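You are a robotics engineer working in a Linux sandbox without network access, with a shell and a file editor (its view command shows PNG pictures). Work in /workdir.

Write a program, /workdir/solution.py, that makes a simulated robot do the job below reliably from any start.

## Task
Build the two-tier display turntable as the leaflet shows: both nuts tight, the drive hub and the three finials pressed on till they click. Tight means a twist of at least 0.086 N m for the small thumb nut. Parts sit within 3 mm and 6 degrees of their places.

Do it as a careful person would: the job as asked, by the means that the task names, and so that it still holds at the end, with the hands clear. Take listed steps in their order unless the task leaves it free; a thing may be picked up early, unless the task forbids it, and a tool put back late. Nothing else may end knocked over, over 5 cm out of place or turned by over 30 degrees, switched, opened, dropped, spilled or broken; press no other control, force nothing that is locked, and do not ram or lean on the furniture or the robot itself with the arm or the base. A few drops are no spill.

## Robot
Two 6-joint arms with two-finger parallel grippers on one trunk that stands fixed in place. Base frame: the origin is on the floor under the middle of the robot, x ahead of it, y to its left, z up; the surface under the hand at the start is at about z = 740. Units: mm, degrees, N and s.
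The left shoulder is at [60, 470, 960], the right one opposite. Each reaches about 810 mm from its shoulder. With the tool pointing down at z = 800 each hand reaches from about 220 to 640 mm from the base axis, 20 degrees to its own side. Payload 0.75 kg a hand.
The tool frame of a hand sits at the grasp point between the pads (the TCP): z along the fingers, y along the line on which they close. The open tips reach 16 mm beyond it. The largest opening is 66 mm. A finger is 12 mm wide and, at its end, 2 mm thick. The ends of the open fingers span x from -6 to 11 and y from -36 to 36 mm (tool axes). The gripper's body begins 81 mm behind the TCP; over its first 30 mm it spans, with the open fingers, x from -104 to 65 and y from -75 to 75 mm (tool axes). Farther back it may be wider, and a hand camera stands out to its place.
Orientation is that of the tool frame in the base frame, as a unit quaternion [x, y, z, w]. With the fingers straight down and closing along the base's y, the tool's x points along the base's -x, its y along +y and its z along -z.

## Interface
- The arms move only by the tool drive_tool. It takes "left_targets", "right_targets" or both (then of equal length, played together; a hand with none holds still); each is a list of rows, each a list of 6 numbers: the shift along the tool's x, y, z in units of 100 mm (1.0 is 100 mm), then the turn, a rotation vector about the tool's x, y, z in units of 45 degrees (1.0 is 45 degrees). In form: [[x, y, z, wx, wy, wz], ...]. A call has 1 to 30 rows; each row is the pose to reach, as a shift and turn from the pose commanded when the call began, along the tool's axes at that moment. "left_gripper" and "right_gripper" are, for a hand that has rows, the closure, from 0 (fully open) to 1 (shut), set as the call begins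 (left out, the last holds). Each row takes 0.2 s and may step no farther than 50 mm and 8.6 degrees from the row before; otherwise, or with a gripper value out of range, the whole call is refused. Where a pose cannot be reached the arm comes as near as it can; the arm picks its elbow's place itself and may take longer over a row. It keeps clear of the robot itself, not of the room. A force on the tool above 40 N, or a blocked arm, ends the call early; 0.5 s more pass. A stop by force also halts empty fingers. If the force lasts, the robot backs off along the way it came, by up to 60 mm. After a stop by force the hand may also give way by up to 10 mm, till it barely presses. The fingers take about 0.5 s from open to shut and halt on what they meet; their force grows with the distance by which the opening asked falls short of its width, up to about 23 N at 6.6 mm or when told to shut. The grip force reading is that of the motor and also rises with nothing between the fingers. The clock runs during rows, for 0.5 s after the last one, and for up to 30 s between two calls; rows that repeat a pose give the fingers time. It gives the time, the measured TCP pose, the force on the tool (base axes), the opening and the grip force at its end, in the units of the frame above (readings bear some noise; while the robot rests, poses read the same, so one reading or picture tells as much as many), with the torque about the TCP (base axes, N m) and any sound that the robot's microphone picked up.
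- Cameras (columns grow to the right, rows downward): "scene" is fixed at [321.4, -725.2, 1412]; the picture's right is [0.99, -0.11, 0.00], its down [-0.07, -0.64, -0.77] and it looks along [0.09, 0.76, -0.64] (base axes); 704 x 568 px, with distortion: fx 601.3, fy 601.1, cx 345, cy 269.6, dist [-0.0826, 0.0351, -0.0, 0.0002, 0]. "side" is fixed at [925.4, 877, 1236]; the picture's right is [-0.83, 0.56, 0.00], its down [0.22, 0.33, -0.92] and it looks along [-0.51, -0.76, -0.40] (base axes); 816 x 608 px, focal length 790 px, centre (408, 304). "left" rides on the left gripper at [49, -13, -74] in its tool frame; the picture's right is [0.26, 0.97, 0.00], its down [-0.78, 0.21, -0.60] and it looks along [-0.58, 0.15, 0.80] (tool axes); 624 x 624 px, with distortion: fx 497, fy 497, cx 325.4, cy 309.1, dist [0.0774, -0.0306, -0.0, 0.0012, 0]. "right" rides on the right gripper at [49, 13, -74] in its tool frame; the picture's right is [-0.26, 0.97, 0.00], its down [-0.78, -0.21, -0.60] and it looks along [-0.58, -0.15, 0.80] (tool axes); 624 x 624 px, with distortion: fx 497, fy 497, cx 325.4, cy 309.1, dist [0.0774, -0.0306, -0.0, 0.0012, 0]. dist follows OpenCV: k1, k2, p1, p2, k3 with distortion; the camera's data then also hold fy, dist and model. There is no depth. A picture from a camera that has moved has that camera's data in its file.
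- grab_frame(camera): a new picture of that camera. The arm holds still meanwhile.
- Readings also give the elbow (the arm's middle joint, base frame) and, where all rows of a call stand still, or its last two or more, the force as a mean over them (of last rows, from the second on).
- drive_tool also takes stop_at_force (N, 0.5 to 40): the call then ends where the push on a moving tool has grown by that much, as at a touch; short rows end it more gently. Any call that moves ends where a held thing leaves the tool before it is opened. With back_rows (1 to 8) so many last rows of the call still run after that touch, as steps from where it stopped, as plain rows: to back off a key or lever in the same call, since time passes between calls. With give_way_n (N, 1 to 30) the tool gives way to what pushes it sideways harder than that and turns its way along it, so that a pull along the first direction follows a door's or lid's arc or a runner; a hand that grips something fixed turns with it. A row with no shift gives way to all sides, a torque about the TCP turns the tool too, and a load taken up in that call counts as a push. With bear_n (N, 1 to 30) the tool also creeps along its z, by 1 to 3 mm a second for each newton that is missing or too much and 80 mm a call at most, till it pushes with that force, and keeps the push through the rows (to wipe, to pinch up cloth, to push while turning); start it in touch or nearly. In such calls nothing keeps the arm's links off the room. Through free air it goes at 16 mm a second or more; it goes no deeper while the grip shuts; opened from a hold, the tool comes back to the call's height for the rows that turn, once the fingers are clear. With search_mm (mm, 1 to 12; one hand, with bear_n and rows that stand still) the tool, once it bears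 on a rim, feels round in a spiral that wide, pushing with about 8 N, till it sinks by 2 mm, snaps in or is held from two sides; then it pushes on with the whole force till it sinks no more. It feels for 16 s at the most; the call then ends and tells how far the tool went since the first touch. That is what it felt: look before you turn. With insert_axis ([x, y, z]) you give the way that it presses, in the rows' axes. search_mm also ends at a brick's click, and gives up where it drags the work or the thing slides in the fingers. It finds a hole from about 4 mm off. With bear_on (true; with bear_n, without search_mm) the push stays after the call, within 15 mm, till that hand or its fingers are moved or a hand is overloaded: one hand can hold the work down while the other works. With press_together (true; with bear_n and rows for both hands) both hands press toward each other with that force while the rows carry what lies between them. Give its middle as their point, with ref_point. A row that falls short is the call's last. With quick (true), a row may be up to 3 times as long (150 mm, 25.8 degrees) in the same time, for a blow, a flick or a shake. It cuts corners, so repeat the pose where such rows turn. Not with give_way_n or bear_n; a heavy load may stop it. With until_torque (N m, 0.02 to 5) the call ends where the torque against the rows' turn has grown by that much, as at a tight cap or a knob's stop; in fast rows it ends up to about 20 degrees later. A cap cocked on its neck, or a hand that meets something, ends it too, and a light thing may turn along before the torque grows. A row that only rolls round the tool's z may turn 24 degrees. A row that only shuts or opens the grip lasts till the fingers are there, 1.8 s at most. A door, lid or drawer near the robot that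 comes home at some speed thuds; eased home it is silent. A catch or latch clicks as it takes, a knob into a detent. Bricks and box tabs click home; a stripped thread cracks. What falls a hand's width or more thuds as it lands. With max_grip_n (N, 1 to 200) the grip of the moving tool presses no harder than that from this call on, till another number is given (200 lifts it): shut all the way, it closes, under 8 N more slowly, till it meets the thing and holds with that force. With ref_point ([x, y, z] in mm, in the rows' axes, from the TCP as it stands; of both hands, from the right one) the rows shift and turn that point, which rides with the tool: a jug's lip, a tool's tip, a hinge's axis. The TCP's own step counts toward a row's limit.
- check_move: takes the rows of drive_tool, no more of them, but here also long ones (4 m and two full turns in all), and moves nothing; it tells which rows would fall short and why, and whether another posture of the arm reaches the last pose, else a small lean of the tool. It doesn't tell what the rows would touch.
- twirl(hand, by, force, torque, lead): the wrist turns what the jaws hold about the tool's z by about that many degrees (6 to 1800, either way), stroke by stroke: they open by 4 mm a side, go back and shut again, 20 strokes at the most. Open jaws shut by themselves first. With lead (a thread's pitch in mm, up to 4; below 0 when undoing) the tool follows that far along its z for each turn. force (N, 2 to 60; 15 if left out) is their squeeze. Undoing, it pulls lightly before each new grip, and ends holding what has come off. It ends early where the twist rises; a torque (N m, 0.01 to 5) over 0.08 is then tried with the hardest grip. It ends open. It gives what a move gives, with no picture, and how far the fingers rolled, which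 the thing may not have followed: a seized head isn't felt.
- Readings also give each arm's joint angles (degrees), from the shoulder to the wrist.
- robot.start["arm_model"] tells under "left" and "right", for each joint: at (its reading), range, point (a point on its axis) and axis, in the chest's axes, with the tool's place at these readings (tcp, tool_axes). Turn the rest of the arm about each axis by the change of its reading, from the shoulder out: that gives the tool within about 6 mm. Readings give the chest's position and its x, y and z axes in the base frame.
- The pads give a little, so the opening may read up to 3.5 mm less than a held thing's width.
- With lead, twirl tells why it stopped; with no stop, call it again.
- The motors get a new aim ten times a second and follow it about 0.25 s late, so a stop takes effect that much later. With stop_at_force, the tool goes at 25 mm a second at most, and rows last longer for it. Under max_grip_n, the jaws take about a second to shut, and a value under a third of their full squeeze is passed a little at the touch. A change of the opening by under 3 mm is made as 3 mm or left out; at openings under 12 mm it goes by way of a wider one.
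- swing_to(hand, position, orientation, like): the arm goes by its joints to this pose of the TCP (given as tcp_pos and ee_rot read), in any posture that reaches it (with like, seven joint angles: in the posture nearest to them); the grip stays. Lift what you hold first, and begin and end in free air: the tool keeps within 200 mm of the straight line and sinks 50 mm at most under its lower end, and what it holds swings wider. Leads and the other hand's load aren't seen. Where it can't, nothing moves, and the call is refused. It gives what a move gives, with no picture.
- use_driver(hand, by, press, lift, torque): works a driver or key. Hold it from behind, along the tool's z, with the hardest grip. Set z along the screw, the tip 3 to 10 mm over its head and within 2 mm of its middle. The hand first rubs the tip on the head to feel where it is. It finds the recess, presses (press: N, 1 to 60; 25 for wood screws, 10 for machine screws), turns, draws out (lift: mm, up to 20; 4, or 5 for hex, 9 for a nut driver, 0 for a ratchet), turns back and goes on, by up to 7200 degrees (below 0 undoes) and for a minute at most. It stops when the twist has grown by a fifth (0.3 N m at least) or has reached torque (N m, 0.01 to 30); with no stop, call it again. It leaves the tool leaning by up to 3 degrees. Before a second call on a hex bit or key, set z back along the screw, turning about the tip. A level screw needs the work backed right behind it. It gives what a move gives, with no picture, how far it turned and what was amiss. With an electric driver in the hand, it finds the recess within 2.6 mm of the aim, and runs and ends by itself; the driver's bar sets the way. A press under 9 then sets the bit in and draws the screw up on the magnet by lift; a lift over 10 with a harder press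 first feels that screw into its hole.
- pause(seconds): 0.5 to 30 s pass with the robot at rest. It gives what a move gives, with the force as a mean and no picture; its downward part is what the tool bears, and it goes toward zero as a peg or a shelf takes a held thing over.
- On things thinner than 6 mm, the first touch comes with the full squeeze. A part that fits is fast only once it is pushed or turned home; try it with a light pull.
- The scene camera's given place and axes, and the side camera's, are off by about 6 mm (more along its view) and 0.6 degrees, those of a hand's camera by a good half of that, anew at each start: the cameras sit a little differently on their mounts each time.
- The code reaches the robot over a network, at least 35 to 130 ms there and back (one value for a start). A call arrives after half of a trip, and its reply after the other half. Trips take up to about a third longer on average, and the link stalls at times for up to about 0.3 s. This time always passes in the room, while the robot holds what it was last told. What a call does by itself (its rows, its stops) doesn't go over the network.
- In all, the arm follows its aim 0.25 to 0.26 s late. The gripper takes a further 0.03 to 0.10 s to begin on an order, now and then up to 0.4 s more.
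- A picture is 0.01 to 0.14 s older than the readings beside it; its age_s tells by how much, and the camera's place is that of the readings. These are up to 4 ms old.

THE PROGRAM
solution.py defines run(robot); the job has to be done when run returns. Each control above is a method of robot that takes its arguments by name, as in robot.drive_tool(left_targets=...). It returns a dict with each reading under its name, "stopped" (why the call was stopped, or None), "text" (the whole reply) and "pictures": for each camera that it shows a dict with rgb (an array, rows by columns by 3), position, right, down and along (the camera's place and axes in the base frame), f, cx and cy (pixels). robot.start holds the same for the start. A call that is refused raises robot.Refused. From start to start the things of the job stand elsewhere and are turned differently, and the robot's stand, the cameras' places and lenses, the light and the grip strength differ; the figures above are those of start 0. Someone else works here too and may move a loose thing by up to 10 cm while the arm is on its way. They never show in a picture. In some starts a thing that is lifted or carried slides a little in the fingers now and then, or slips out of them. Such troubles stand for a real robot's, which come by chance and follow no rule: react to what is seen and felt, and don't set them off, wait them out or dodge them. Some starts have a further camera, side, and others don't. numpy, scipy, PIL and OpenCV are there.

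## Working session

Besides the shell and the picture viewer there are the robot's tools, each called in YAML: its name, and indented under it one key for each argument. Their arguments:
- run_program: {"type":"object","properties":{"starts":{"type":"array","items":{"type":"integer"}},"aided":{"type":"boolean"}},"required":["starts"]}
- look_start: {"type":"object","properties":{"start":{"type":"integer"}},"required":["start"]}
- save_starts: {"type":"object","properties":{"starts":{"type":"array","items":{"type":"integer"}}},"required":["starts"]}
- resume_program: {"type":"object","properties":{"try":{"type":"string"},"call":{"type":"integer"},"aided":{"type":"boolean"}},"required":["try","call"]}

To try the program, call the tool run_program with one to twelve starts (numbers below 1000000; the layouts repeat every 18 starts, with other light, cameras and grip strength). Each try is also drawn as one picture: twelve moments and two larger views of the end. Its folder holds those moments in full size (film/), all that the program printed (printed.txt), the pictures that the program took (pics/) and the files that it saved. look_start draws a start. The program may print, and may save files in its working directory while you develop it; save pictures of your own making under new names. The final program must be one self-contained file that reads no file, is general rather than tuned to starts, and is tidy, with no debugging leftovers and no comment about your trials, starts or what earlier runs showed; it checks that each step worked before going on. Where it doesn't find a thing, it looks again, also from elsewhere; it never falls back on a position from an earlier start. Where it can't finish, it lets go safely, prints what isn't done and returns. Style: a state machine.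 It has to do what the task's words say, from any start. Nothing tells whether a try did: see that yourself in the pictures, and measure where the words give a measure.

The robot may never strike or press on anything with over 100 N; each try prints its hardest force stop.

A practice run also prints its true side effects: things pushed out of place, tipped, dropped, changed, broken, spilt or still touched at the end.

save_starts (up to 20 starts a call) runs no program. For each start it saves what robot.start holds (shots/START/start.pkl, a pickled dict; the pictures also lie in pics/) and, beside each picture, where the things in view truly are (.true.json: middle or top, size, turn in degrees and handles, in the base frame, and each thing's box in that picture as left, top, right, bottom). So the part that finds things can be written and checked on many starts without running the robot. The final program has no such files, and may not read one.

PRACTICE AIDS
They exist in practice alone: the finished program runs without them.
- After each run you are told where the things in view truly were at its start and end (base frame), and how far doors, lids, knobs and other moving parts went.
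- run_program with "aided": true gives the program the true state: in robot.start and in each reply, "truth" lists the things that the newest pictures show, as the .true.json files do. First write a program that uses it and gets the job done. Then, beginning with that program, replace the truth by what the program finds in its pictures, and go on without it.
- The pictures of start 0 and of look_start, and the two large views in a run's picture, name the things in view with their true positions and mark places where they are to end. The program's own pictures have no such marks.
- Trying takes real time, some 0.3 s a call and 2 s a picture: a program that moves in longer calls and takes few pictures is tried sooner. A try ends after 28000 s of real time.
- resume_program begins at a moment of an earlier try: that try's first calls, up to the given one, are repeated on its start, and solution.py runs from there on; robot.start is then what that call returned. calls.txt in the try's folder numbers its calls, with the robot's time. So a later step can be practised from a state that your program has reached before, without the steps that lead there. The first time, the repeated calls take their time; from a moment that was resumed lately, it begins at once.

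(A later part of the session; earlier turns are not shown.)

```bash
cd /workdir && cat src/g_world.py src/k_plan.py
```

```text
from f_arm import *  # dev

# ---------------------------------------------------------------------------
# What stands where, as a list of things and as a map of heights
# ---------------------------------------------------------------------------

MAP_CORNER, MAP_SIZE = np.array([-100, -900]), np.array([1100, 1800])
STAND_FRONT, STAND_TOP, STRAY_HEIGHT = 200, 912.0, 36.0
# The part of the table around the base where parts can lie, and where the leaflet stands.
WORK_AREA, LEAFLET_FOOT, LEAFLET_HALF_WIDTH = np.array([[-250, -520], [270, 560]]), 228, 260


class Slot:
    """A place for a part, fixed to a parent thing (or None: on the mat); final ones belong to the build."""

    def __init__(self, kind, parent, offset, entry, final=True):
        self.kind, self.parent, self.offset, self.entry, self.final = kind, parent, offset, entry, final

    @property
    def leeway(self):
        """How high above its place a part may seem to stand and still be in it."""
        return STANDS_PROUD.get(self.kind, min(2.6, self.entry - 3.5))

    @property
    def pose(self):
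        return self.offset if self.parent is None else self.parent.pose @ self.offset


class Thing:
    """A part or a fixture at a pose, with the slot in which it sits and those that it offers."""

    def __init__(self, kind, pose):
        self.kind, self.pose, self.slot, self.mapped = kind, pose, None, None
        self.slots = [Slot(part, self, offset, entry) for part, parent, offsets, entry in STEPS
                      if parent is kind for offset in offsets]
        self.failed, self.fast = [], False

    def failures(self, arms):
        """For each arm and grasp, a cost for like grasps that have failed."""
        holds = np.array([grasp.pose for grasp in self.kind.grasps])
        costs = np.zeros((len(arms), len(holds)))
        for side, hold in self.failed:
            costs[[arm.side for arm in arms].index(side)] += 1 + 4 * (np.abs(holds - hold)[:, :3, :3].max((1, 2)) < 0.2)
        return costs

    def rests_on(self, other):
        return self is other or bool(self.slot and self.slot.parent and self.slot.parent.rests_on(other))

    @property
    def centre(self):
        return apply(self.pose, self.kind.shape.centre)

    @property
    def bottom(self):
        return apply(self.pose, self.kind.shape.corners)[:, 2].min()

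    @property
    def body(self):
        return self.kind.shape, self.pose

    def relief(self):
        """The map cells around the thing, and its height over each."""
        if self.mapped is None or self.mapped[0] is not self.pose:
            corners = apply(self.pose, self.kind.shape.corners)[:, :2] - MAP_CORNER
            low, high = (np.clip(c, 0, MAP_SIZE).astype(int) for c in (corners.min(0), corners.max(0) + 2))
            x, y = np.mgrid[low[0]:high[0], low[1]:high[1]] + MAP_CORNER[:, None, None]
            eye = self.centre + 2e4 * UP
            rays = unit(np.c_[x.ravel(), y.ravel(), np.full(x.size, self.centre[2])] - eye)
            distance = self.kind.shape.cast(apply(inv(self.pose), eye), rays @ self.pose[:3, :3])[0]
            heights = np.maximum(eye[2] + distance * rays[:, 2], 0).reshape(x.shape)
            self.mapped = self.pose, np.s_[low[0]:high[0], low[1]:high[1]], heights
        return self.mapped[1:]


class Ground:
    """The fixed surroundings: the robot's stand and, once the base is known, the mat and what lies beyond it."""

    def __init__(self, base=None):
        self.base = base
        self.floor = TABLE_TOP + 9 if base is None else base[2, 3] - PLATE
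        self.map = np.full(MAP_SIZE, self.floor, np.float32)
        if base is not None:
            x, y = self.local(np.indices(MAP_SIZE).T + MAP_CORNER).T
            self.map += np.clip(1.6 * (x - LEAFLET_FOOT), 0, 240) * (np.abs(y) < LEAFLET_HALF_WIDTH)
            self.map[(y < WORK_AREA[0, 1] - 100) | (y > WORK_AREA[1, 1] + 100)] = STAND_TOP
        self.map[:STAND_FRONT - MAP_CORNER[0]] = STAND_TOP

    def local(self, points):
        return (points[..., :2] - self.base[:2, 3]) @ self.base[:2, :2]

    def within(self, point, margin=0):
        """The nearest point of the mat's level that lies so far inside the work area."""
        return apply(self.base, [*np.clip(self.local(point), WORK_AREA[0] + margin, WORK_AREA[1] - margin), -PLATE])

    def covers(self, point):
        return norm((self.within(point) - point)[:2]) < 1


class Heights:
    """The height of the scene over each square millimetre, also with all things grown sideways."""

    def __init__(self, things, ground, hollow=None):
        self.map, self.floor = ground.map.copy(), ground.floor
        if hollow is not None and hollow.bottom < self.floor:
            centre = (hollow.centre[:2] - MAP_CORNER).astype(int)
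            disc = cv2.circle(np.zeros(MAP_SIZE, np.uint8), centre[::-1].tolist(), 50, 1, -1)
            self.map[(disc > 0) & (self.map < self.floor + 1)] = hollow.bottom
        for thing in things:
            cells, heights = thing.relief()
            self.map[cells] = np.maximum(self.map[cells], heights)
        self.grown = {0: self.map}
        self.lowest_view = self.floor + (70 if things else 125)

    def under(self, points, margin=0):
        if margin not in self.grown:
            disc = cv2.getStructuringElement(cv2.MORPH_ELLIPSE if margin < 9 else cv2.MORPH_RECT,
                                             (2 * margin + 1,) * 2)
            self.grown[margin] = cv2.dilate(self.map, disc)
        cell = np.clip(points[..., :2] - MAP_CORNER + 0.5, 0, MAP_SIZE - 1).astype(int)
        return self.grown[margin][cell[..., 0], cell[..., 1]]

    def gap(self, poses, points, margin):
        """For each pose, how far the lowest of some points stays above the grown scene."""
        points = points @ poses[..., :3, :3].swapaxes(-1, -2) + poses[..., None, :3, 3]
        return (points[..., 2] - self.under(points, margin)).min(-1)

    def hand_gap(self, poses, opening, spare=0):
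        tips, fingers, body = hand_points(round(opening))
        return np.minimum.reduce([self.gap(poses, tips, 1 + spare), self.gap(poses, fingers, 3 + spare) - 1,
                                  self.gap(poses, body, 8 + spare) - 4])


def route(arm, goal, heights, opening, load=None):
    """Joint angles that lead to a pose over everything in the way; load are points of a held part."""
    start, end = np.clip(arm.q, JOINT_LOW, JOINT_HIGH), arm.joints(goal)

    def raised(q, height):
        pose = arm.tool(q)
        pose[2, 3] = max(pose[2, 3], height)
        inward = unit((arm.shoulder - pose[:3, 3]) * [1, 1, 0])
        for _ in range(40):
            if arm.joints(pose)[2] >= JOINT_LOW[2]:
                break
            pose[:3, 3] += 2 * inward
        return np.clip(arm.joints(pose), JOINT_LOW, JOINT_HIGH)

    def gaps(qs):
        poses = arm.tool(qs)
        lowest_parts = TIP[None] if load is None else load
        depth = (poses[:, 2, :3] @ lowest_parts.T).min(1) + poses[:, 2, 3] - heights.floor
        return np.minimum.reduce([heights.hand_gap(poses, opening, 12), heights.gap(poses, lowest_parts, 13),
                                  depth - STRAY_HEIGHT + 10])

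    lowest = min(arm.pose[2, 3], goal[2, 3])
    for height in np.arange(lowest, 1100, 12):
        corners = [raised(start, height), raised(end, height)]
        if gaps(np.linspace(*corners, 50)).min() > 14:
            break
    return corners + [end]


def viewpoints(arm, target, distance, heights):
    """The reachable tool poses from which the camera looks at a point from that far."""
    poses = np.array([rz(a) @ ry(b) @ TOOL_DOWN for a in range(0, 360, 15) for b in range(-40, 41, 8)])
    poses[:, :3, 3] = target - poses[:, :3, :3] @ apply(arm.mount, distance * UP)
    poses = poses[(arm.room(poses) > 4) & (poses[:, 2, 3] > heights.lowest_view)]
    sight = apply(arm.mount, np.outer(np.linspace(0, 0.7 * distance, 12), UP))
    clear = (heights.hand_gap(poses, FULL_OPENING, 12) > 14) & (heights.gap(poses, sight, 13) > 10)
    return poses[clear]


def slant(arm, poses):
    """The angle between the camera's axis and the vertical."""
    return np.degrees(np.arccos(np.clip(-poses[..., 2, :3] @ arm.mount[:3, 2], -1, 1)))
from j_scene import *  # dev

# ---------------------------------------------------------------------------
# Planning: which part goes where, by which arm, and whether it is set down on the way
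# ---------------------------------------------------------------------------

HOVER, RELAY_COST, STEEPEST = 42.0, 9.0, 52.0


class Transfer:
    """One pick and place: the part, the arm, the grasp, the tool's pose at the pick, and the slot."""

    def __init__(self, thing, arm, grasp, tool, slot):
        self.thing, self.arm, self.grasp, self.tool, self.slot = thing, arm, grasp, tool, slot
        self.origin = Slot(thing.kind, None, thing.pose, 13 * (thing.kind in SEATS), False)
        self.held, self.goal, self.tries = None, None, 0

    @property
    def target(self):
        """The tool's pose when the held part has reached its goal."""
        return self.goal @ inv(self.held)

    @property
    def point(self):
        """Where the held part is, in the tool's frame."""
        return self.held[:3, 3]

    @property
    def holding(self):
        return self.held is not None and abs(self.arm.width + 1 - self.grasp.width) < 2.5

    def blame(self):
        self.thing.failed.append((self.arm.side, self.grasp.pose))


def tilt_of(poses):
    return np.degrees(np.arccos(np.clip(-poses[..., 2, 2], -1, 1)))


def posture_costs(arm, tools, openings, heights, least_gap=0.4):
    """How awkward it is for an arm to work at each of some tool poses; inf where it can't."""
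    costs, tilt = np.full(len(tools), np.inf), tilt_of(tools)
    wrist = tools[:, :3, 3] - WRIST_TO_TCP * tools[:, :3, 2] - arm.shoulder
    index = np.flatnonzero((tilt < STEEPEST) & (np.linalg.norm(wrist, axis=1) < UPPER_ARM + FOREARM + 15))
    if not len(index):
        return costs
    q = arm.joints(tools[index])
    room = np.minimum(np.minimum(q - JOINT_LOW, JOINT_HIGH - q).min(1), arm.room(shift(z=30) @ tools[index]))
    costs[index] = np.where(room > 0, (tilt[index] / 20)**2 + 6 * ramp(q[:, 2], 62, 31)**3 + 5 * ramp(room, 10, 0)**2
                            + (q[:, 3] / 60)**2 + (q[:, 5] / 170)**2, np.inf)
    for opening in np.unique(openings):
        index = np.flatnonzero(np.isfinite(costs) & (openings == opening))
        if len(index):
            gap = np.minimum.reduce([heights.hand_gap(tools[index] @ shift(z=-back), opening) for back in (0, 12, 25)])
            roomy = heights.hand_gap(tools[index], opening + 4, 2) > 0
            costs[index] += np.where(gap > least_gap, 2 * ramp(gap, 3, 0.4) + 2 * ~roomy + 4 * (gap < 0), np.inf)
    return costs


def grasp_table(arms, kind, pose, heights):
    """For each arm and grasp, the cost and the tool pose of holding a part at a pose in the best way."""
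    holds = np.array([grasp.pose for grasp in kind.grasps])
    tools = pose @ kind.symmetries[:, None] @ holds
    openings = np.tile([round(grasp.width + 6) for grasp in kind.grasps], len(tools))
    costs = np.array([posture_costs(arm, tools.reshape(-1, 4, 4), openings, heights) for arm in arms])
    costs = costs.reshape(len(arms), *tools.shape[:2])
    return costs.min(1) + [0.7 * grasp.cost for grasp in kind.grasps], tools[costs.argmin(1), np.arange(len(holds))]


def widest_opening(heights, tool, width):
    """How far the fingers can open around a part."""
    poses = np.array([tool @ shift(z=-back) for back in (0, 10, 20)])
    for spare in (14, 11, 8):
        if heights.hand_gap(poses, width + spare, 1).min() > 0.3:
            return min(width + spare, FULL_OPENING)
    return width + 6


def best_goal(arm, move, held, heights):
    """Of the poses in which a held part fills its slot, the one that suits the arm best, or None."""
    goals = move.slot.pose @ move.thing.kind.symmetries
    tools = goals @ inv(held)
    costs = posture_costs(arm, tools, np.full(len(tools), round(move.grasp.width + 4)), heights, -2.5)
    costs += np.abs(arm.joints(tools) - arm.q).max(1) / 200
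    return goals[costs.argmin()] if np.isfinite(costs.min()) else None


def stance(arms, point, tip, rolls, opening, heights):
    """The arm and the tool's pose, as upright as can be, with which a point of the tool works at a point."""
    options = []
    for arm in arms:
        frame = shift(*point) @ rz(heading(point - arm.shoulder))
        tools = np.array([frame @ ry(-tilt) @ TOOL_DOWN @ rz(roll) @ shift(*-tip)
                          for tilt in range(0, 50, 2) for roll in rolls])
        costs = posture_costs(arm, tools, np.full(len(tools), opening), heights, -2.5) + 0.1 * tilt_of(tools)
        options.append((costs.min(), arm, tools[costs.argmin()]))
    return min(options, key=lambda option: option[0])[1:]


def relay_slots(scene, arms, thing, heights):
    """Places where a part can be set down to be taken anew."""
    kind, slots = thing.kind, []
    if kind in SEATS:
        return scene.empty_seats(kind, thing)
    radius = np.linalg.norm(kind.shape.corners[:, :2], axis=1).max()
    spots = scene.free_spots(min(radius + 12, 0.15 * radius + 20), heights)
    spots = spots[heights.under(spots, int(radius) + 5) < scene.floor + 1]
    far = np.array([np.linalg.norm(spots - arm.shoulder[:2], axis=1) for arm in arms])
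    for rating in (far.max(0), np.abs(far - 450).min(0)) * 4:
        if len(spots) and np.isfinite(rating.min()):
            spot = spots[rating.argmin()]
            rating[np.linalg.norm(spots - spot, axis=1) < 45] = np.inf
            slots += [Slot(kind, None, shift(*spot, scene.floor) @ rz(yaw) @ kind.rests[0], 0, False)
                      for yaw in range(0, max(kind.period, 1), 20)]
    return slots


def plan(scene, arms, things, slots):
    """The next transfer for some like parts and their open slots, or None. Hard slots come first."""
    kind, heights = things[0].kind, [scene.heights(thing) for thing in things]
    picks = [grasp_table(arms, kind, thing.pose, around) for thing, around in zip(things, heights)]
    picks = [(costs + thing.failures(arms), tools) for thing, (costs, tools) in zip(things, picks)]
    around = heights[0] if len(things) == 1 else scene.heights()
    places = [grasp_table(arms, kind, slot.pose, around)[0] for slot in slots]
    direct = np.array([[(pick + place).min() for place in places] for pick, _ in picks])
    least = np.array([[pick.min() + place.min() + RELAY_COST for place in places] for pick, _ in picks])
    pairs = list(zip(*linear_sum_assignment(np.minimum(np.minimum(direct, least + 5), 1e3))))

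    def transfer(i, place, slot):
        a, g = np.unravel_index((picks[i][0] + place).argmin(), place.shape)
        log('plan', kind.name, things[i].centre.round(), arms[a].side, 'to', slot.pose[:3, 3].round(), slot.final,  # dev
            'costs', round(picks[i][0][a, g], 1), round(place[a, g], 1), 'tilt', round(tilt_of(picks[i][1][a, g])))  # dev
        return Transfer(things[i], arms[a], kind.grasps[g], picks[i][1][a, g], slot)

    easy = [(i, j) for i, j in pairs if direct[i, j] < least[i, j] + 3]
    if easy:
        i, j = max(easy, key=lambda pair: places[pair[1]].min())
        return transfer(i, places[j], slots[j])
    for i, j in sorted(pairs, key=lambda pair: least[pair]):
        relays = relay_slots(scene, arms, things[i], heights[i])
        tables = [grasp_table(arms, kind, slot.pose, heights[i])[0] for slot in relays]
        onward = [(table + places[j]).min() + RELAY_COST for table in tables]
        if tables:
            best = np.min([table + rest for table, rest in zip(tables, onward)], axis=0)
            onward = [min(rest, (table + best).min() + RELAY_COST) for table, rest in zip(tables, onward)]
        options = [(places[j], slots[j])] + [(t + rest, slot) for t, rest, slot in zip(tables, onward, relays)]
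        place, slot = min(options, key=lambda option: (picks[i][0] + option[0]).min())
        if np.isfinite((picks[i][0] + place).min()):
            return transfer(i, place, slot)
    return None
```

```bash
cd /workdir && cat src/e_chain.py src/f_arm.py
```

```text
from d_parts import *  # dev

# ---------------------------------------------------------------------------
# Kinematics of the two arms
# ---------------------------------------------------------------------------

UPPER_ARM, FOREARM, WRIST_TO_TCP, UPPER_ARM_KINK = 305.94, 300.0, 199.7, 11.31
JOINT_LOW = np.array([-170.0, -100.0, 31.0, -100.0, 12.0, -170.0])
JOINT_HIGH = np.array([170.0, 67.0, 160.0, 100.0, 123.0, 170.0])
FLANGE = ry(-90) @ TOOL_DOWN @ shift(z=WRIST_TO_TCP)


class Chain:
    """The six joints of one arm, from the shoulder to the wrist."""

    def __init__(self, side):
        self.sign = -1 if side == 'left' else 1
        self.shoulder = np.array([60.0, -470.0 * self.sign, 960.0])

    def frames(self, q):
        """The pose of each joint after its turn, then that of the tool."""
        q = np.transpose(q)
        waist = shift(*self.shoulder) @ rz(self.sign * q[0])
        upper = waist @ ry(q[1] + UPPER_ARM_KINK)
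        fore = upper @ shift(z=UPPER_ARM) @ ry(q[2] - UPPER_ARM_KINK - 90)
        roll = fore @ shift(FOREARM) @ rx(self.sign * q[3])
        pitch = roll @ ry(q[4])
        twist = pitch @ rx(self.sign * q[5])
        return waist, upper, fore, roll, pitch, twist, twist @ FLANGE

    def forward(self, q):
        return self.frames(q)[-1]

    def inverse(self, poses):
        """Joint angles for a tool pose, or for an array of them."""
        wrist = poses[..., :3, 3] - WRIST_TO_TCP * poses[..., :3, 2] - self.shoulder
        bearing = np.arctan2(wrist[..., 1], wrist[..., 0])
        slope = np.arctan2(np.hypot(wrist[..., 0], wrist[..., 1]), wrist[..., 2])
        d = np.clip(np.linalg.norm(wrist, axis=-1), 50, UPPER_ARM + FOREARM - 0.1)
        upper = slope - np.arccos((UPPER_ARM**2 + d**2 - FOREARM**2) / (2 * UPPER_ARM * d))
        fore = slope + np.arccos((FOREARM**2 + d**2 - UPPER_ARM**2) / (2 * FOREARM * d))
        c, s = np.cos(bearing), np.sin(bearing)
        x = np.stack([c * np.sin(fore), s * np.sin(fore), np.cos(fore)], -1)
        y = np.stack([-s, c, 0 * c], -1)
        hand = np.stack([x, y, np.cross(x, y)], -2) @ poses[..., :3, :3] @ FLANGE[:3, :3].T
        q = np.stack([self.sign * bearing, upper, fore - upper,
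                      self.sign * np.arctan2(hand[..., 1, 0], -hand[..., 2, 0]),
                      np.arccos(np.clip(hand[..., 0, 0], -1, 1)),
                      self.sign * np.arctan2(hand[..., 0, 1], hand[..., 0, 2])], -1)
        return np.degrees(q) + [0, -UPPER_ARM_KINK, UPPER_ARM_KINK, 0, 0, 0]

    def axes(self, frames):
        columns = ((2, self.sign), (1, 1), (1, 1), (0, self.sign), (1, 1), (0, self.sign))
        return np.array([f[:3, i] * sign for f, (i, sign) in zip(frames, columns)])

    def jacobian(self, q):
        """The tool's shift (mm) and turn (degrees) in base axes for each degree of each joint."""
        frames = self.frames(q)
        axes = self.axes(frames)
        levers = frames[-1][:3, 3] - np.array([f[:3, 3] for f in frames[:6]])
        return np.c_[np.radians(np.cross(axes, levers)), axes].T

    def load(self, q, payload=0.0):
        """The torque (N m) that gravity puts on each joint."""
        frames = self.frames(q)
        axes, origins = self.axes(frames), np.array([f[:3, 3] for f in frames[:6]])
        torque = np.zeros(6)
        for mass, link, centre in ((0.8, 1, (0, 0, 214)), (0.75, 2, (180, 0, 0)), (0.8, 6, (0, 0, -115)),
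                                   (payload, 6, (0, 0, 15))):
            moments = np.cross(apply(frames[link], centre) - origins, -UP * mass * 0.00981)
            torque += (moments * axes).sum(1) * (np.arange(6) <= link)
        return torque
from e_chain import *  # dev

# ---------------------------------------------------------------------------
# Driving one arm. Each joint trails its aim by a sag and by a slack from friction.
# ---------------------------------------------------------------------------

FULL_OPENING, SNAPS = 66.0, ('snap', 'click')
JOINT_STIFFNESS = np.array([43.0, 265.0, 227.0, 10.0, 37.0, 10.0])
DEAD_BAND = np.array([0.02, 0.03, 0.04, 0.04, 0.04, 0.1])
LEARNING = np.array([0.6, 0.4, 0.35, 0.35, 0.35, 0.3])


class Stopped(Exception):
    """The robot ended a move early."""


class Arm(Chain):
    """An arm with its calibration. Poses are true ones, joint angles are as the robot reads them."""

    def __init__(self, robot, side):
        super().__init__(side)
        self.robot, self.side = robot, side
        along, right = unit([-0.577, -0.1525 * self.sign, 0.8025]), unit([-0.1525 * self.sign, 0.577, 0])
        self.listed_mount = shift(48.7, 13 * self.sign, -73.3)
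        self.listed_mount[:3, :3] = np.c_[right, np.cross(along, right), along]
        self.finger_mount = self.mount = self.listed_mount
        self.offsets, self.drift, self.footing = np.zeros(6), np.zeros(3), np.eye(4)
        self.bias, self.way = np.zeros((2, 6)), np.zeros(6)
        self.payload, self.heard, self.balance = 0.0, set(), np.ones(3)
        self.note(robot.start)
        self.aim = self.q

    @property
    def pose(self):
        return self.tool(self.q)

    def excess(self, q):
        """How far the true joint angles lie from the read ones: fixed offsets, and a drift of the tool."""
        q = np.clip(q, JOINT_LOW - 3, JOINT_HIGH + 3)
        return self.offsets + 100 * (self.inverse(shift(*self.drift / 100) @ self.forward(q)) - q)

    def tool(self, q):
        return self.footing @ self.forward(q + self.excess(q))

    def joints(self, poses):
        q = true = self.inverse(inv(self.footing) @ poses)
        for _ in range(8 if true.ndim == 1 else 3):
            q = true - self.excess(q)
        return q

    def room(self, poses):
        """How many degrees the joints stay inside their limits at these poses."""
        q = self.joints(poses)
        return np.minimum(q - JOINT_LOW, JOINT_HIGH - q).min(-1)

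    def note(self, reply):
        """Takes the readings from a reply, merging the rounded joint angles with the rounded pose."""
        q = np.delete(np.array(reply[self.side + '_joint angles'], float), 2)
        model = self.forward(q)
        rotation = Rotation.from_quat(reply[self.side + '_ee_rot']) * Rotation.from_matrix(model[:3, :3].T)
        miss = np.r_[reply[self.side + '_tcp_pos'] - model[:3, 3], rotation.as_rotvec(degrees=True), np.zeros(6)]
        weights = 1 / np.repeat([0.15, 0.08, 0.05, 0.05], 3)
        rows = np.r_[self.jacobian(q), np.eye(6)] * weights[:, None]
        self.q = q + np.linalg.lstsq(rows, miss * weights, rcond=None)[0]
        self.width = float(reply[self.side + '_grip_width'])
        self.reply = reply
        for line in reply['text'].lower().splitlines():
            if line.startswith('heard'):
                self.heard.update(line.replace(',', ' ').split())

    def has_heard(self, *sounds):
        """Whether one of these sounds came since this was last asked."""
        found = self.heard.intersection(sounds)
        self.heard -= found
        return bool(found)

    def view(self, picture):
        view = View(picture)
        view.q = self.inverse(view.given @ inv(self.listed_mount))
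        view.arm, view.width = self, self.width
        return self.register(view)

    def register(self, view):
        """Places one of this arm's views by the present calibration."""
        view.tool = self.tool(view.q)
        view.pose = view.tool @ self.mount
        view.blockers = [(finger_shape(round(view.width)), view.tool)]
        view.balance, view.maps = np.float32(self.balance), {}
        return view

    def look(self):
        picture = self.robot.grab_frame(camera=self.side)['pictures'][self.side]
        view = self.view(picture)
        keep(view, picture)  # dev
        return view

    def lag(self, q, way):
        """By how much the joints stand beyond their aims after moving that way (0: midway in their slack)."""
        weight = self.load(q)[1]
        sag = np.array([0, 0.21 * weight, 0.25, 0, 0.15, 0]) + self.deflection(q, self.payload * 9.81)
        slack = np.array([0.16, 0.5 + 0.087 * abs(weight), 0.3, 0.15, 0.3, 0.17])
        return sag + self.bias.mean(0) - way * (slack + (self.bias[0] - self.bias[1]) / 2)

    def deflection(self, q, force, point=TIP):
        """How far the joints give under a downward force at a point of the tool."""
        jacobian = self.jacobian(q)
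        lever = self.forward(q)[:3, :3] @ point
        sink = -(jacobian[2] + np.radians(np.cross(jacobian[3:].T, lever))[:, 2])
        return np.degrees(np.degrees(sink) * force / 1000 / JOINT_STIFFNESS)

    def take(self, reply, aim):
        self.note(reply)
        self.aim = aim
        trace(self)  # dev
        if reply['stopped']:
            self.aim = self.q
            raise Stopped(reply['stopped'])

    def send(self, aims, opening=None, **options):
        """Drives through joint aims, one a row. The tool strays from them by a millimetre or two."""
        rows = []
        for aim in aims:
            last = rows[-1] if rows else self.aim
            step = to_twist(inv(self.forward(last)) @ self.forward(aim))
            count = int(max(norm(step[:3]) / 47, norm(step[3:]) / 8.2, abs(aim[5] - last[5]) / 8.2)) + 1
            rows += list(np.linspace(last, aim, count + 1)[1:])
        if opening is not None:
            options[self.side + '_gripper'] = float(np.clip(1 - opening / FULL_OPENING, 0, 1))
        for first in range(0, len(rows), 30):
            origin, part = inv(self.forward(self.aim)), rows[first:first + 30]
            targets = [(to_twist(origin @ self.forward(aim)) / np.repeat([100, 45], 3)).tolist() for aim in part]
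            self.take(self.robot.drive_tool(**{self.side + '_targets': targets}, **options), part[-1])

    def set_aim(self, aim):
        """Gives the joints a nearby aim, which they then have exactly."""
        pose = self.forward(aim)
        try:
            self.take(self.robot.swing_to(hand=self.side, position=pose[:3, 3].tolist(),
                                          orientation=Rotation.from_matrix(pose[:3, :3]).as_quat().tolist(),
                                          like=np.insert(aim, 2, 0).tolist()), aim)
        except self.robot.Refused:
            self.send([aim])

    def reach(self, pose):
        return np.clip(self.joints(pose), JOINT_LOW - 1, JOINT_HIGH + 1)

    def step(self, pose, free=True, push=0.0):
        """A short and exact move, with a downward push. In free air it also shows how the joints lag."""
        q = self.reach(pose)
        way = np.sign(q - self.q) * (np.abs(q - self.q) > DEAD_BAND)
        if way[1] * self.way[1] < 0 and not push:
            self.set_aim(self.q - self.lag(self.q, 0.7 * way))
        self.set_aim(q - self.lag(q, np.where(way != 0, way, 0.5 * self.way)) + self.deflection(q, push))
        self.way = np.where(way != 0, way, self.way)
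        if free:
            miss = np.clip(self.q - q, -0.6, 0.6) * (way != 0)
            self.bias += LEARNING * miss * np.where([way < 0, way > 0], 1, 0.3)

    def follow(self, path, opening=None):
        """Drives through joint angles, one a row, taking up the slack."""
        aims, last = [], self.q
        for q in path:
            way = np.sign(q - last) * (np.abs(q - last) > DEAD_BAND / np.sqrt(len(path)))
            aims.append(q - self.lag(q, way))
            self.way, last = np.where(way != 0, way, self.way), q
        self.send(aims + aims[-1:] * 2, opening)

    def sweep(self, corners, opening=None, speed=1.0):
        """Goes through joint angles at an even pace, starting and ending gently."""
        corners = np.array([self.q, *corners])
        dense = np.concatenate([np.linspace(a, b, 8, False) for a, b in zip(corners, corners[1:])] + [corners[-1:]])
        poses = [self.forward(q) for q in dense]
        steps = [to_twist(inv(a) @ b) for a, b in zip(poses, poses[1:])]
        gone = np.cumsum([0] + [max(norm(s[:3]) / 42, norm(s[3:]) / 7.5, 1e-6) for s in steps])
        k = np.arange(int(gone[-1] / speed) + 3)
        pace = np.cumsum(np.minimum(1, np.minimum(0.5 * (k + 1), 0.12 * 2.5**k[::-1].clip(0, 9))))
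        marks = pace / pace[-1] * gone[-1]
        self.follow(np.array([np.interp(marks, gone, column) for column in dense.T]).T, opening)

    def shift_by(self, offset):
        """Moves the tool in a straight line, with care over the first stretch."""
        start = self.pose
        for share in (0.3, 1.0):
            self.step(shift(*(share * offset)) @ start, share == 1)

    def error(self, target, point, along):
        """How far a point of the tool has yet to go along a line, and by how much it is beside it."""
        offset = apply(target, point) - apply(self.pose, point)
        return float(offset @ along), norm(offset - along * (offset @ along))

    def approach(self, target, point, along, stops, tolerance):
        """Steps along the line to a target, halting so far from it, and then onto that line if it is beside it."""
        for ahead in stops:
            self.step(shift(*(-ahead * along)) @ target)
            log('   step', round(ahead, 1), np.round(self.error(target, point, along), 2))  # dev
        for _ in range(4):
            ahead, beside = self.error(target, point, along)
            if beside < tolerance:
                break
            self.step(shift(*(-max(ahead, stops[-1]) * along)) @ target)
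            log('   again', np.round(self.error(target, point, along), 2))  # dev

    def settle(self, target, point, tolerance):
        """Steps until a point of the tool is at its target."""
        for _ in range(5):
            if norm(apply(target, point) - apply(self.pose, point)) < tolerance:
                break
            self.step(target)

    def creep(self, target, point, along, stride, force=0.0):
        """Goes along a line in short steps, pushing up to that hard where it is held up; tells what is left."""
        push = 0.0
        for _ in range(16):
            ahead = self.error(target, point, along)[0]
            if ahead < 0.7 or push > force:
                break
            length = min(stride, ahead)
            self.step(shift(*((length - ahead) * along)) @ target, False, -push * along[2])
            moved = ahead - self.error(target, point, along)[0]
            log('   creep', push, np.round(self.error(target, point, along), 2))  # dev
            push = push + 2.5 if moved < 0.3 * length else max(push - 2.5, 0)
        return self.error(target, point, along)[0]

    def press(self, target, point, depth):
        """Presses a point of the tool down, harder and harder, to at most that far below a target, until it snaps."""
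        for push in np.arange(6, 45, 3.5):
            left, force = self.error(target, point, -UP)[0], self.reply[self.side + '_contact_force']
            if self.heard.intersection(SNAPS) or left < -depth or (push > 10 and (force[2] > 31 or norm(force) > 34)):
                break
            q = self.reach(shift(z=left - 0.5) @ target)
            give = self.deflection(q, push)
            self.way = np.clip(2 * give, -1, 1)
            self.set_aim(q - self.lag(q, self.way) + give)
            log('   press', push, np.round(self.error(target, point, -UP), 1), np.round(self.reply[self.side + '_contact_force']))  # dev
        return self.has_heard(*SNAPS)

    def roll(self, angle):
        """Turns the last joint alone to an angle, counted clockwise about the tool's z."""
        self.set_aim(np.r_[(self.q - self.lag(self.q, 0))[:5], angle * self.sign])

    def twist(self, angle, torque):
        """Turns the last joint by an angle; tells whether the torque against it reached that much on the way."""
        rows = [[0, 0, 0, 0, 0, a / 45] for a in np.linspace(0, angle, min(30, abs(angle) // 4) + 1)[1:]]
        self.relax()
        try:
            self.take(self.robot.drive_tool(**{self.side + '_targets': rows}, until_torque=torque),
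                      self.aim + [0, 0, 0, 0, 0, angle * self.sign])
        except Stopped as stop:
            if 'torque' not in str(stop):
                raise
            self.relax()
            return True
        return False

    def jaws(self, opening):
        self.send([self.aim] * 4, opening)

    def relax(self):
        """Takes the push off without moving."""
        self.set_aim(self.q - self.lag(self.q, 0))
```

```bash
cd /workdir && cat src/j_scene.py src/l_work.py
```

```text
from i_spot import *  # dev

# ---------------------------------------------------------------------------
# What is known of the table
# ---------------------------------------------------------------------------

CELL = 5
CELLS = np.stack(np.meshgrid(np.arange(240, 760, CELL), np.arange(-760, 800, CELL), indexing='ij'), -1)
PARTS = (MOTOR, NUT, HUB, BRACKET, ROLLER, PLATTER, PILLAR, TIER, FINIAL)


class Scene:
    """The things that were found, and which cells of the table were seen bare."""

    def __init__(self):
        self.things, self.ground, self.lost, self.phantoms = [], Ground(), [], []
        self.bare = np.zeros(CELLS.shape[:2])

    @property
    def floor(self):
        return self.ground.floor

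    def all(self, kind):
        return [thing for thing in self.things if thing.kind is kind]

    def missing(self):
        return [kind for kind in PARTS if len(self.all(kind)) < kind.count]

    def loose(self, kind):
        return [thing for thing in self.all(kind) if thing.slot is None]

    def placed(self, kind):
        return [thing for thing in self.all(kind) if thing.slot]

    def open_slots(self, kind):
        filled = [thing.slot for thing in self.things]
        return [slot for thing in self.things if thing.slot for slot in thing.slots
                if slot.kind is kind and slot not in filled]

    def empty_seats(self, kind, without=None):
        """The slots of the empty fixtures for a kind of part."""
        seat, inside, _ = SEATS.get(kind, (None,) * 3)
        return [Slot(kind, fixture, inside, 13, False) for fixture in self.all(seat)
                if not self.taken(kind, fixture.pose @ inside, without)]

    def fixture_of(self, thing):
        """The fixture in which a part is laid out, or None."""
        return next((slot.parent for slot in self.empty_seats(thing.kind, thing)
                     if np.less(thing.kind.miss(thing.pose, slot.pose), (3, 8)).all()), None)

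    def move(self, thing, pose):
        """Gives a thing a new pose; what sits on it goes along."""
        for other in self.things:
            if other.slot and other.slot.parent is thing:
                self.move(other, pose @ inv(thing.pose) @ other.pose)
        thing.pose = pose

    def heights(self, without=None):
        """The map of heights. Lost parts stay in it until they are found."""
        self.lost = [thing for thing in self.lost if thing.kind in self.missing()]
        return Heights([thing for thing in self.things + self.lost if thing is not without], self.ground, without)

    def around(self, view, point, radius, without=()):
        """The bodies that may hide something near a point, or lie close behind it."""
        ray = unit(point - view.pose[:3, 3])
        return [thing.body for thing in self.things if thing not in without and thing.kind is not FENCE
                and norm(np.cross(thing.centre - point, ray)) < thing.kind.shape.radius + radius]

    def level_at(self, view, uv):
        """The level of the surface on which a small part lies that shows at these pixels."""
        for kind, top, radius in ((TIER, 4.9, 66), (PLATTER, 5, 90), (BASE, 0, 95)):
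            for thing in self.all(kind):
                spot = apply(inv(thing.pose), view.on_level(uv, thing.pose[2, 3] + top + 8))[:2]
                if np.linalg.norm(spot, np.inf if kind is BASE else 2) < radius:
                    return apply(thing.pose, [*spot, top])[2]
        return self.floor

    def add(self, kind, pose):
        if kind in SEATED:
            kind = SEATED[kind]
            seat, inside, _ = SEATS[kind]
            if not any(norm(thing.pose[:2, 3] - pose[:2, 3]) < 10 for thing in self.all(seat)):
                self.things.append(Thing(seat, pose))
            pose = pose @ inside
        self.things.append(Thing(kind, pose))
        log('found', kind.name, self.things[-1].centre.round(), to_twist(pose)[3:].round())  # dev

    def forget(self, thing):
        self.lost += [other for other in self.things if other.rests_on(thing) and other.slot]
        self.things = [other for other in self.things if not other.rests_on(thing)]

    def scan(self, fresh, views, lenient):
        """Looks for the missing parts in the fresh ones of some views; if lenient, faint sightings count too."""
        for kind in self.missing():
            for slot in self.open_slots(kind) + self.empty_seats(kind):
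                fit = confirm(views, kind, slot.pose, self.around(views[-1], slot.pose[:3, 3], 50))
                if fit.score > kind.faint + 0.12 and kind in self.missing() and not self.taken(kind, fit.pose):
                    self.add(kind, fit.pose)
                    if slot.final:
                        self.seat(self.things[-1], slot)
        for kind in (PLATTER, TIER):
            sighting = find_large(fresh, kind) if kind in self.missing() else None
            if sighting and self.ground.covers(sighting[1].pose[:3, 3]):
                self.add(kind, sighting[1].pose)
        faint = []
        for colour in PATCH_AREAS:
            for view in fresh:
                kinds = [kind for kind in SMALL_KINDS if kind.colour == colour]
                if any(SEATED.get(kind, kind) in self.missing() for kind in kinds):
                    faint += self.scan_view(view, views, kinds)
        for _, kind, pose in sorted(faint, key=lambda option: -option[0]) if lenient else ():
            refuted = sum(norm(spot[:2] - apply(pose, kind.shape.centre)[:2]) < 12 for spot in self.phantoms) > 1
            if SEATED.get(kind, kind) in self.missing() and not self.taken(kind, pose) and not refuted:
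                self.add(kind, pose)

    def scan_view(self, view, views, kinds):
        doubtful, colour = [], kinds[0].colour
        alike = [thing.body for thing in self.things if colour in thing.kind.shape.colours]
        for uv in patches(view, colour, self.floor, view.uncovered(alike, 3)):
            level, options = self.level_at(view, uv), []
            others = self.around(view, view.on_level(uv, level + 15), 50)
            for kind in kinds:
                for number, fit in enumerate(identify(view, kind, uv, level, others)):
                    if fit.score > 0.2 and not self.taken(kind, fit.pose) and self.ground.covers(fit.pose[:3, 3]):
                        fit = confirm(views, kind, fit.pose, others)
                        usual = number == 0 and kind not in SEATS
                        options.append((fit.rank * (1 if usual else 0.8), fit.score, kind, fit.pose))
            _, score, kind, pose = max(options, key=lambda option: option[0], default=(0, 0, None, None))
            if score > 0.2: log('  patch', view.number, [(k.name, round(s, 2), round(r, 2)) for r, s, k, _ in options], pose[:3, 3].round())  # dev
            if score > 0.5 and SEATED.get(kind, kind) in self.missing():
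                self.add(kind, pose)
            elif score > 0.3:
                doubtful.append((score, kind, pose))
        return doubtful

    def relocate(self, view, thing):
        """Refines the pose of a loose part from a close view; tells whether it shows there."""
        fixture = self.fixture_of(thing)
        _, inside, kind = SEATS[thing.kind] if fixture else (None, np.eye(4), thing.kind)
        pose, others = (fixture or thing).pose, self.around(view, thing.centre, kind.shape.radius + 8, [thing, fixture])
        if kind in (PLATTER, TIER):
            fit = fit_large(view, kind, pose, 30, others)
        else:
            fits = [refine(view, kind, pose, reach, others, 8 if kind is MOTOR else 1.5) for reach in (0, 2, 7)]
            fit = max(fits, key=lambda fit: fit.score)
        show(view, [(kind.shape, fit.pose)] + others, f'relocate {kind.name} {fit.score:.2f}')  # dev
        log('relocate', kind.name, round(fit.score, 2), fit.count, to_twist(inv(pose) @ kind.nearest(fit.pose, pose)))  # dev
        if fit.score < kind.faint:
            return False
        thing.pose = thing.kind.nearest(fit.pose @ inside, thing.pose)
        if fixture:
            fixture.pose = fit.pose
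        return True

    def stack(self, root, without):
        """A thing with all that is on it as one shape, and the bodies that may hide it."""
        members = [thing for thing in self.things if thing.rests_on(root) and thing is not without]
        others = [thing.body for thing in self.things if thing not in members and (thing.slot or thing is without)]
        return Group([(thing.kind.shape, inv(root.pose) @ thing.pose) for thing in members]), others

    def anchor(self, view, root, without=None):
        """Refines the pose of the platter or the base under a thing, with all that is on it.

        Tells whether it shows where it should; None if too little of it is in view.
        """
        while root and root.slot and root.kind not in (BASE, PLATTER):
            root = root.slot.parent
        if root is None:
            return None
        group, others = self.stack(root, without)
        small = view.shrunk(2.2 / view.scale_at((without or root).centre))
        prior = root.slot.pose @ flattened(inv(root.slot.pose) @ root.pose) if root.slot else root.pose
        best = fit_near(small, group, prior, 1.0 if root.slot else 0.2, others)
        if root.kind is PLATTER:
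            riders, fixed = self.stack(root, without if without and not without.slot else None)
            yaw = best_yaw(view, riders, best.pose, fixed)
            if yaw:
                self.move(root, best.pose @ rz(yaw))
                best = fit_near(small, group, root.pose, 1.0, self.stack(root, without)[1])
        elif best.score < 0.45:
            best = max(best, find_moved(small, group, prior, others), key=lambda fit: fit.score)
        show(view, [(group, best.pose)] + others, f'anchor {best.score:.2f}')  # dev
        log('anchor', root.kind.name, round(best.score, 2), best.count, to_twist(inv(prior) @ best.pose))  # dev
        if best.score < 0.4 or best.count < 40:
            return None if best.count < 40 else False
        if root.kind is BASE and norm((best.pose - root.pose)[:2, 3]) > 3:
            change = flattened(best.pose) @ inv(flattened(root.pose))
            for thing in self.things:
                if not thing.slot and thing is not without:
                    thing.pose = change @ thing.pose
        self.move(root, best.pose)
        return True

    def gauge(self, view, thing, slot):
        """Measures a part that should stand in a slot, or straight above it; tells whether it shows there."""
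        kind, others = thing.kind, self.around(view, thing.centre, thing.kind.shape.radius + 8, [thing])
        seat = kind.nearest(slot.pose, thing.pose)
        if kind in (HUB, PLATTER, TIER):
            seat = seat @ rz(heading((inv(seat) @ thing.pose)[:, 0]))
        small = view.shrunk((2.2 if kind in (PLATTER, TIER) else 3.5) / view.scale_at(thing.centre))
        stiffness, height = doubt(seat, [0.5, 0.5, 8, 1.5, 1.5, 3]), thing.pose[2, 3] - seat[2, 3]
        heights = {0, *(max(round(height + change), 0) for change in (-2, 0, 2))}
        fits = [small.fit(kind.shape, shift(z=z) @ seat, stiffness, (3, 2, 1.3), others) for z in heights]
        fit = max(fits, key=lambda fit: fit.score)
        score = fit.score * overlap(view, kind, fit.pose, others)**0.7
        show(view, [(kind.shape, fit.pose)] + others, f'gauge {kind.name} {score:.2f}')  # dev
        log('gauge', kind.name, round(score, 2), fit.count, (fit.pose - seat)[:3, 3], to_twist(inv(kind.nearest(slot.pose, fit.pose)) @ fit.pose)[3:])  # dev
        if score > kind.faint:
            thing.pose = fit.pose
        return score > kind.faint

    def seat(self, thing, slot):
        """Takes a part as placed if it sits in a slot; tells whether it does."""
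        kind = thing.kind
        offset = inv(slot.pose) @ kind.nearest(thing.pose, slot.pose)
        aside, height = norm((thing.pose - slot.pose)[:2, 3]), (slot.pose @ offset - slot.pose)[2, 3]
        lean = angle_between(offset[:3, 2], UP)
        turned = kind not in (HUB, PLATTER) and abs(heading(offset[:, 0])) > 5
        if aside > 2.5 or height > slot.leeway or lean > 1 + 80 / kind.shape.radius or turned:
            return False
        thing.slot, thing.fast = slot, thing.fast or kind not in STANDS_PROUD
        thing.pose = shift(z=0 if thing.fast else max(height, 0)) @ slot.pose @ flattened(offset)
        return True

    def verify(self, view, thing):
        """Whether a view shows a part sitting in its slot."""
        before = thing.pose
        if self.gauge(view, thing, thing.slot) and self.seat(thing, thing.slot):
            return True
        thing.pose = before
        return False

    def taken(self, kind, pose, without=None):
        """Whether a known part already stands there."""
        centre = apply(pose, kind.shape.centre)
        return any(thing.kind in PARTS and thing.kind.shape.clearance(apply(inv(thing.pose), [centre]))[0] < 3
                   for thing in self.things if thing is not without)

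    def chart(self, view):
        """Notes which cells of the table a view shows, and which of them are bare mat."""
        points = np.dstack([CELLS, np.full(CELLS.shape[:2], self.floor)])
        uv = view.project(points)
        shown = view.shows(uv, view.uncovered([thing.body for thing in self.things], 9))
        shown &= (np.linalg.norm(points - view.pose[:3, 3], axis=2) < 500) & (apply(inv(view.pose), points)[..., 2] > 0)
        lab = sample(cv2.GaussianBlur(view.lab, (0, 0), 1.5), uv)
        step = np.linalg.norm(cv2.morphologyEx(lab, cv2.MORPH_GRADIENT, np.ones((2, 2))), axis=2)
        self.bare[shown] = 0.6 * self.bare[shown] + np.where(step < 0.09 * (lab[..., 0] + 30), 1, -1)[shown]

    def free_spots(self, radius, heights):
        """The points of the mat that are bare for that far around."""
        flat = (self.bare > 0) & (heights.under(CELLS, 3) < self.floor + 1)
        standing = [thing.centre[:2] for thing in self.things if abs(thing.bottom - self.floor) < 3]
        hull = ConvexHull([spot + polar(25, a) for spot in standing for a in range(0, 360, 60)]).equations
        inside = (CELLS @ hull[:, :2].T + hull[:, 2]).max(2) < 0
        room = cv2.distanceTransform(np.pad(np.uint8(flat), 1), cv2.DIST_L2, 5)[1:-1, 1:-1] * CELL
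        return CELLS[inside & (room > radius)]
from k_plan import *  # dev

# ---------------------------------------------------------------------------
# Moves that the states share
# ---------------------------------------------------------------------------


class Workplace:
    """The two arms and the table. One arm works while the other one is parked."""

    def __init__(self, robot):
        self.arms = [Arm(robot, 'left'), Arm(robot, 'right')]
        self.scene, self.active = Scene(), None

    def travel(self, arm, pose, opening=None, carried=None):
        if self.active not in (None, arm):
            self.park(self.active)
        self.active = arm
        if arm.aim is arm.q:
            arm.relax()
        load = carried and apply(carried.held, carried.thing.kind.skin)
        heights = self.scene.heights(carried and carried.thing)
        arm.sweep(route(arm, pose, heights, max(arm.width, opening or 0), load), opening, 0.7 if carried else 1.0)

    def park(self, arm):
        self.active = arm
        self.travel(arm, shift(330, -470 * arm.sign, 1010) @ TOOL_DOWN, FULL_OPENING)
        self.active = None

    def look_at(self, arm, target, distance, wanted_slant=25):
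        """A view of a point from about that far, or None where the arm can't get one."""
        heights = self.scene.heights()
        for reach in (distance, 1.2 * distance, 1.5 * distance, 0.8 * distance):
            poses = viewpoints(arm, target, reach, heights)
            if len(poses):
                effort = np.abs(arm.joints(poses) - arm.q).max(1)
                cost = np.abs(slant(arm, poses) - wanted_slant) + 0.15 * effort
                self.travel(arm, poses[cost.argmin()], FULL_OPENING)
                return arm.look()
        return None

    def nearer_arm(self, point):
        return min(self.arms, key=lambda arm: norm(point - arm.shoulder) - 60 * (arm is self.active))

    def sweep_table(self, arm):
        """First views of an arm's half of the table, from high up."""
        for x, y in ((380, 590), (590, 590), (590, 350), (380, 350), (380, 110), (590, 110)):
            view = self.look_at(arm, np.array([x, -y * arm.sign, TABLE_TOP]), 350)
            if view:
                yield view

    def sweep_area(self, arm, columns, rows, distance):
        """Views of a grid of points on an arm's side of the work area."""
        low, high = WORK_AREA + [[0.3 * distance], [-0.3 * distance]]
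        for k, y in enumerate(np.linspace(low[1], high[1], rows)):
            for x in np.linspace(low[0], high[0], columns)[::(-1)**k]:
                point = apply(self.scene.ground.base, [x, y, -PLATE])
                view = self.look_at(arm, point, distance) if point[1] * arm.sign < 0 else None
                if view:
                    yield view

    def look_around(self, point, distance, count):
        """Views of a point from different sides."""
        arm, heights, sides = self.nearer_arm(point), self.scene.heights(), []
        for reach in (distance, 1.3 * distance, 1.7 * distance):
            poses = viewpoints(arm, point, reach, heights)
            while len(poses) > 5 and len(sides) < count:
                axes = poses[:, :3, :3] @ arm.mount[:3, 2]
                cost = np.abs(slant(arm, poses) - 33) + 0.1 * np.abs(arm.joints(poses) - arm.q).max(1)
                best = (cost + sum(np.maximum(250 * (axes @ side) - 170, 0) for side in sides)).argmin()
                sides.append(axes[best])
                self.travel(arm, poses[best], FULL_OPENING)
                yield arm.look()

    def search_rounds(self, hint):
        """Series of views in which to look for missing parts: near a point first, then all over the table."""
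        if hint is not None:
            ring = [self.scene.ground.within(hint + [*polar(85, angle), 0], 40) for angle in range(45, 360, 90)]
            yield self.look_around(self.scene.ground.within(hint, 40) + 10 * UP, 230, 3)
            yield (view for point in ring for view in self.look_around(point, 250, 1))
        for columns, rows, distance in ((2, 5, 320), (3, 6, 250)):
            for arm in sorted(self.arms, key=lambda arm: arm is not self.active):
                yield self.sweep_area(arm, columns, rows, distance)

    def circle_landmarks(self, arm, landmarks):
        """Views of some landmarks from postures that differ as much as can be."""
        heights = self.scene.heights()
        options = [(pose, thing, far) for thing in landmarks for far in (190, 250, 320, 400)
                   for pose in viewpoints(arm, thing.centre, far, heights) if slant(arm, pose) < 58]
        joints = arm.joints(np.array([pose for pose, _, _ in options]))
        worth = np.array([(1 if thing.kind is BASE else 0.6) * 250 / max(far, 250) for _, thing, far in options])
        worth *= (0.5 + 0.5 * ramp(joints[:, 2], 35, 55)) * (np.abs(joints[:, 5]) < 120)
        chosen = [int(worth.argmax())]
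        while len(chosen) < 8:
            apart = np.linalg.norm((joints[:, None] - joints[chosen]) * [3, 2, 1, 2, 1, 1], axis=2)
            chosen.append(int((apart.min(1) * worth).argmax()))
        while chosen:
            k = min(chosen, key=lambda k: np.abs(joints[k] - arm.q).max())
            chosen.remove(k)
            self.travel(arm, options[k][0], FULL_OPENING)
            yield arm.look()
```

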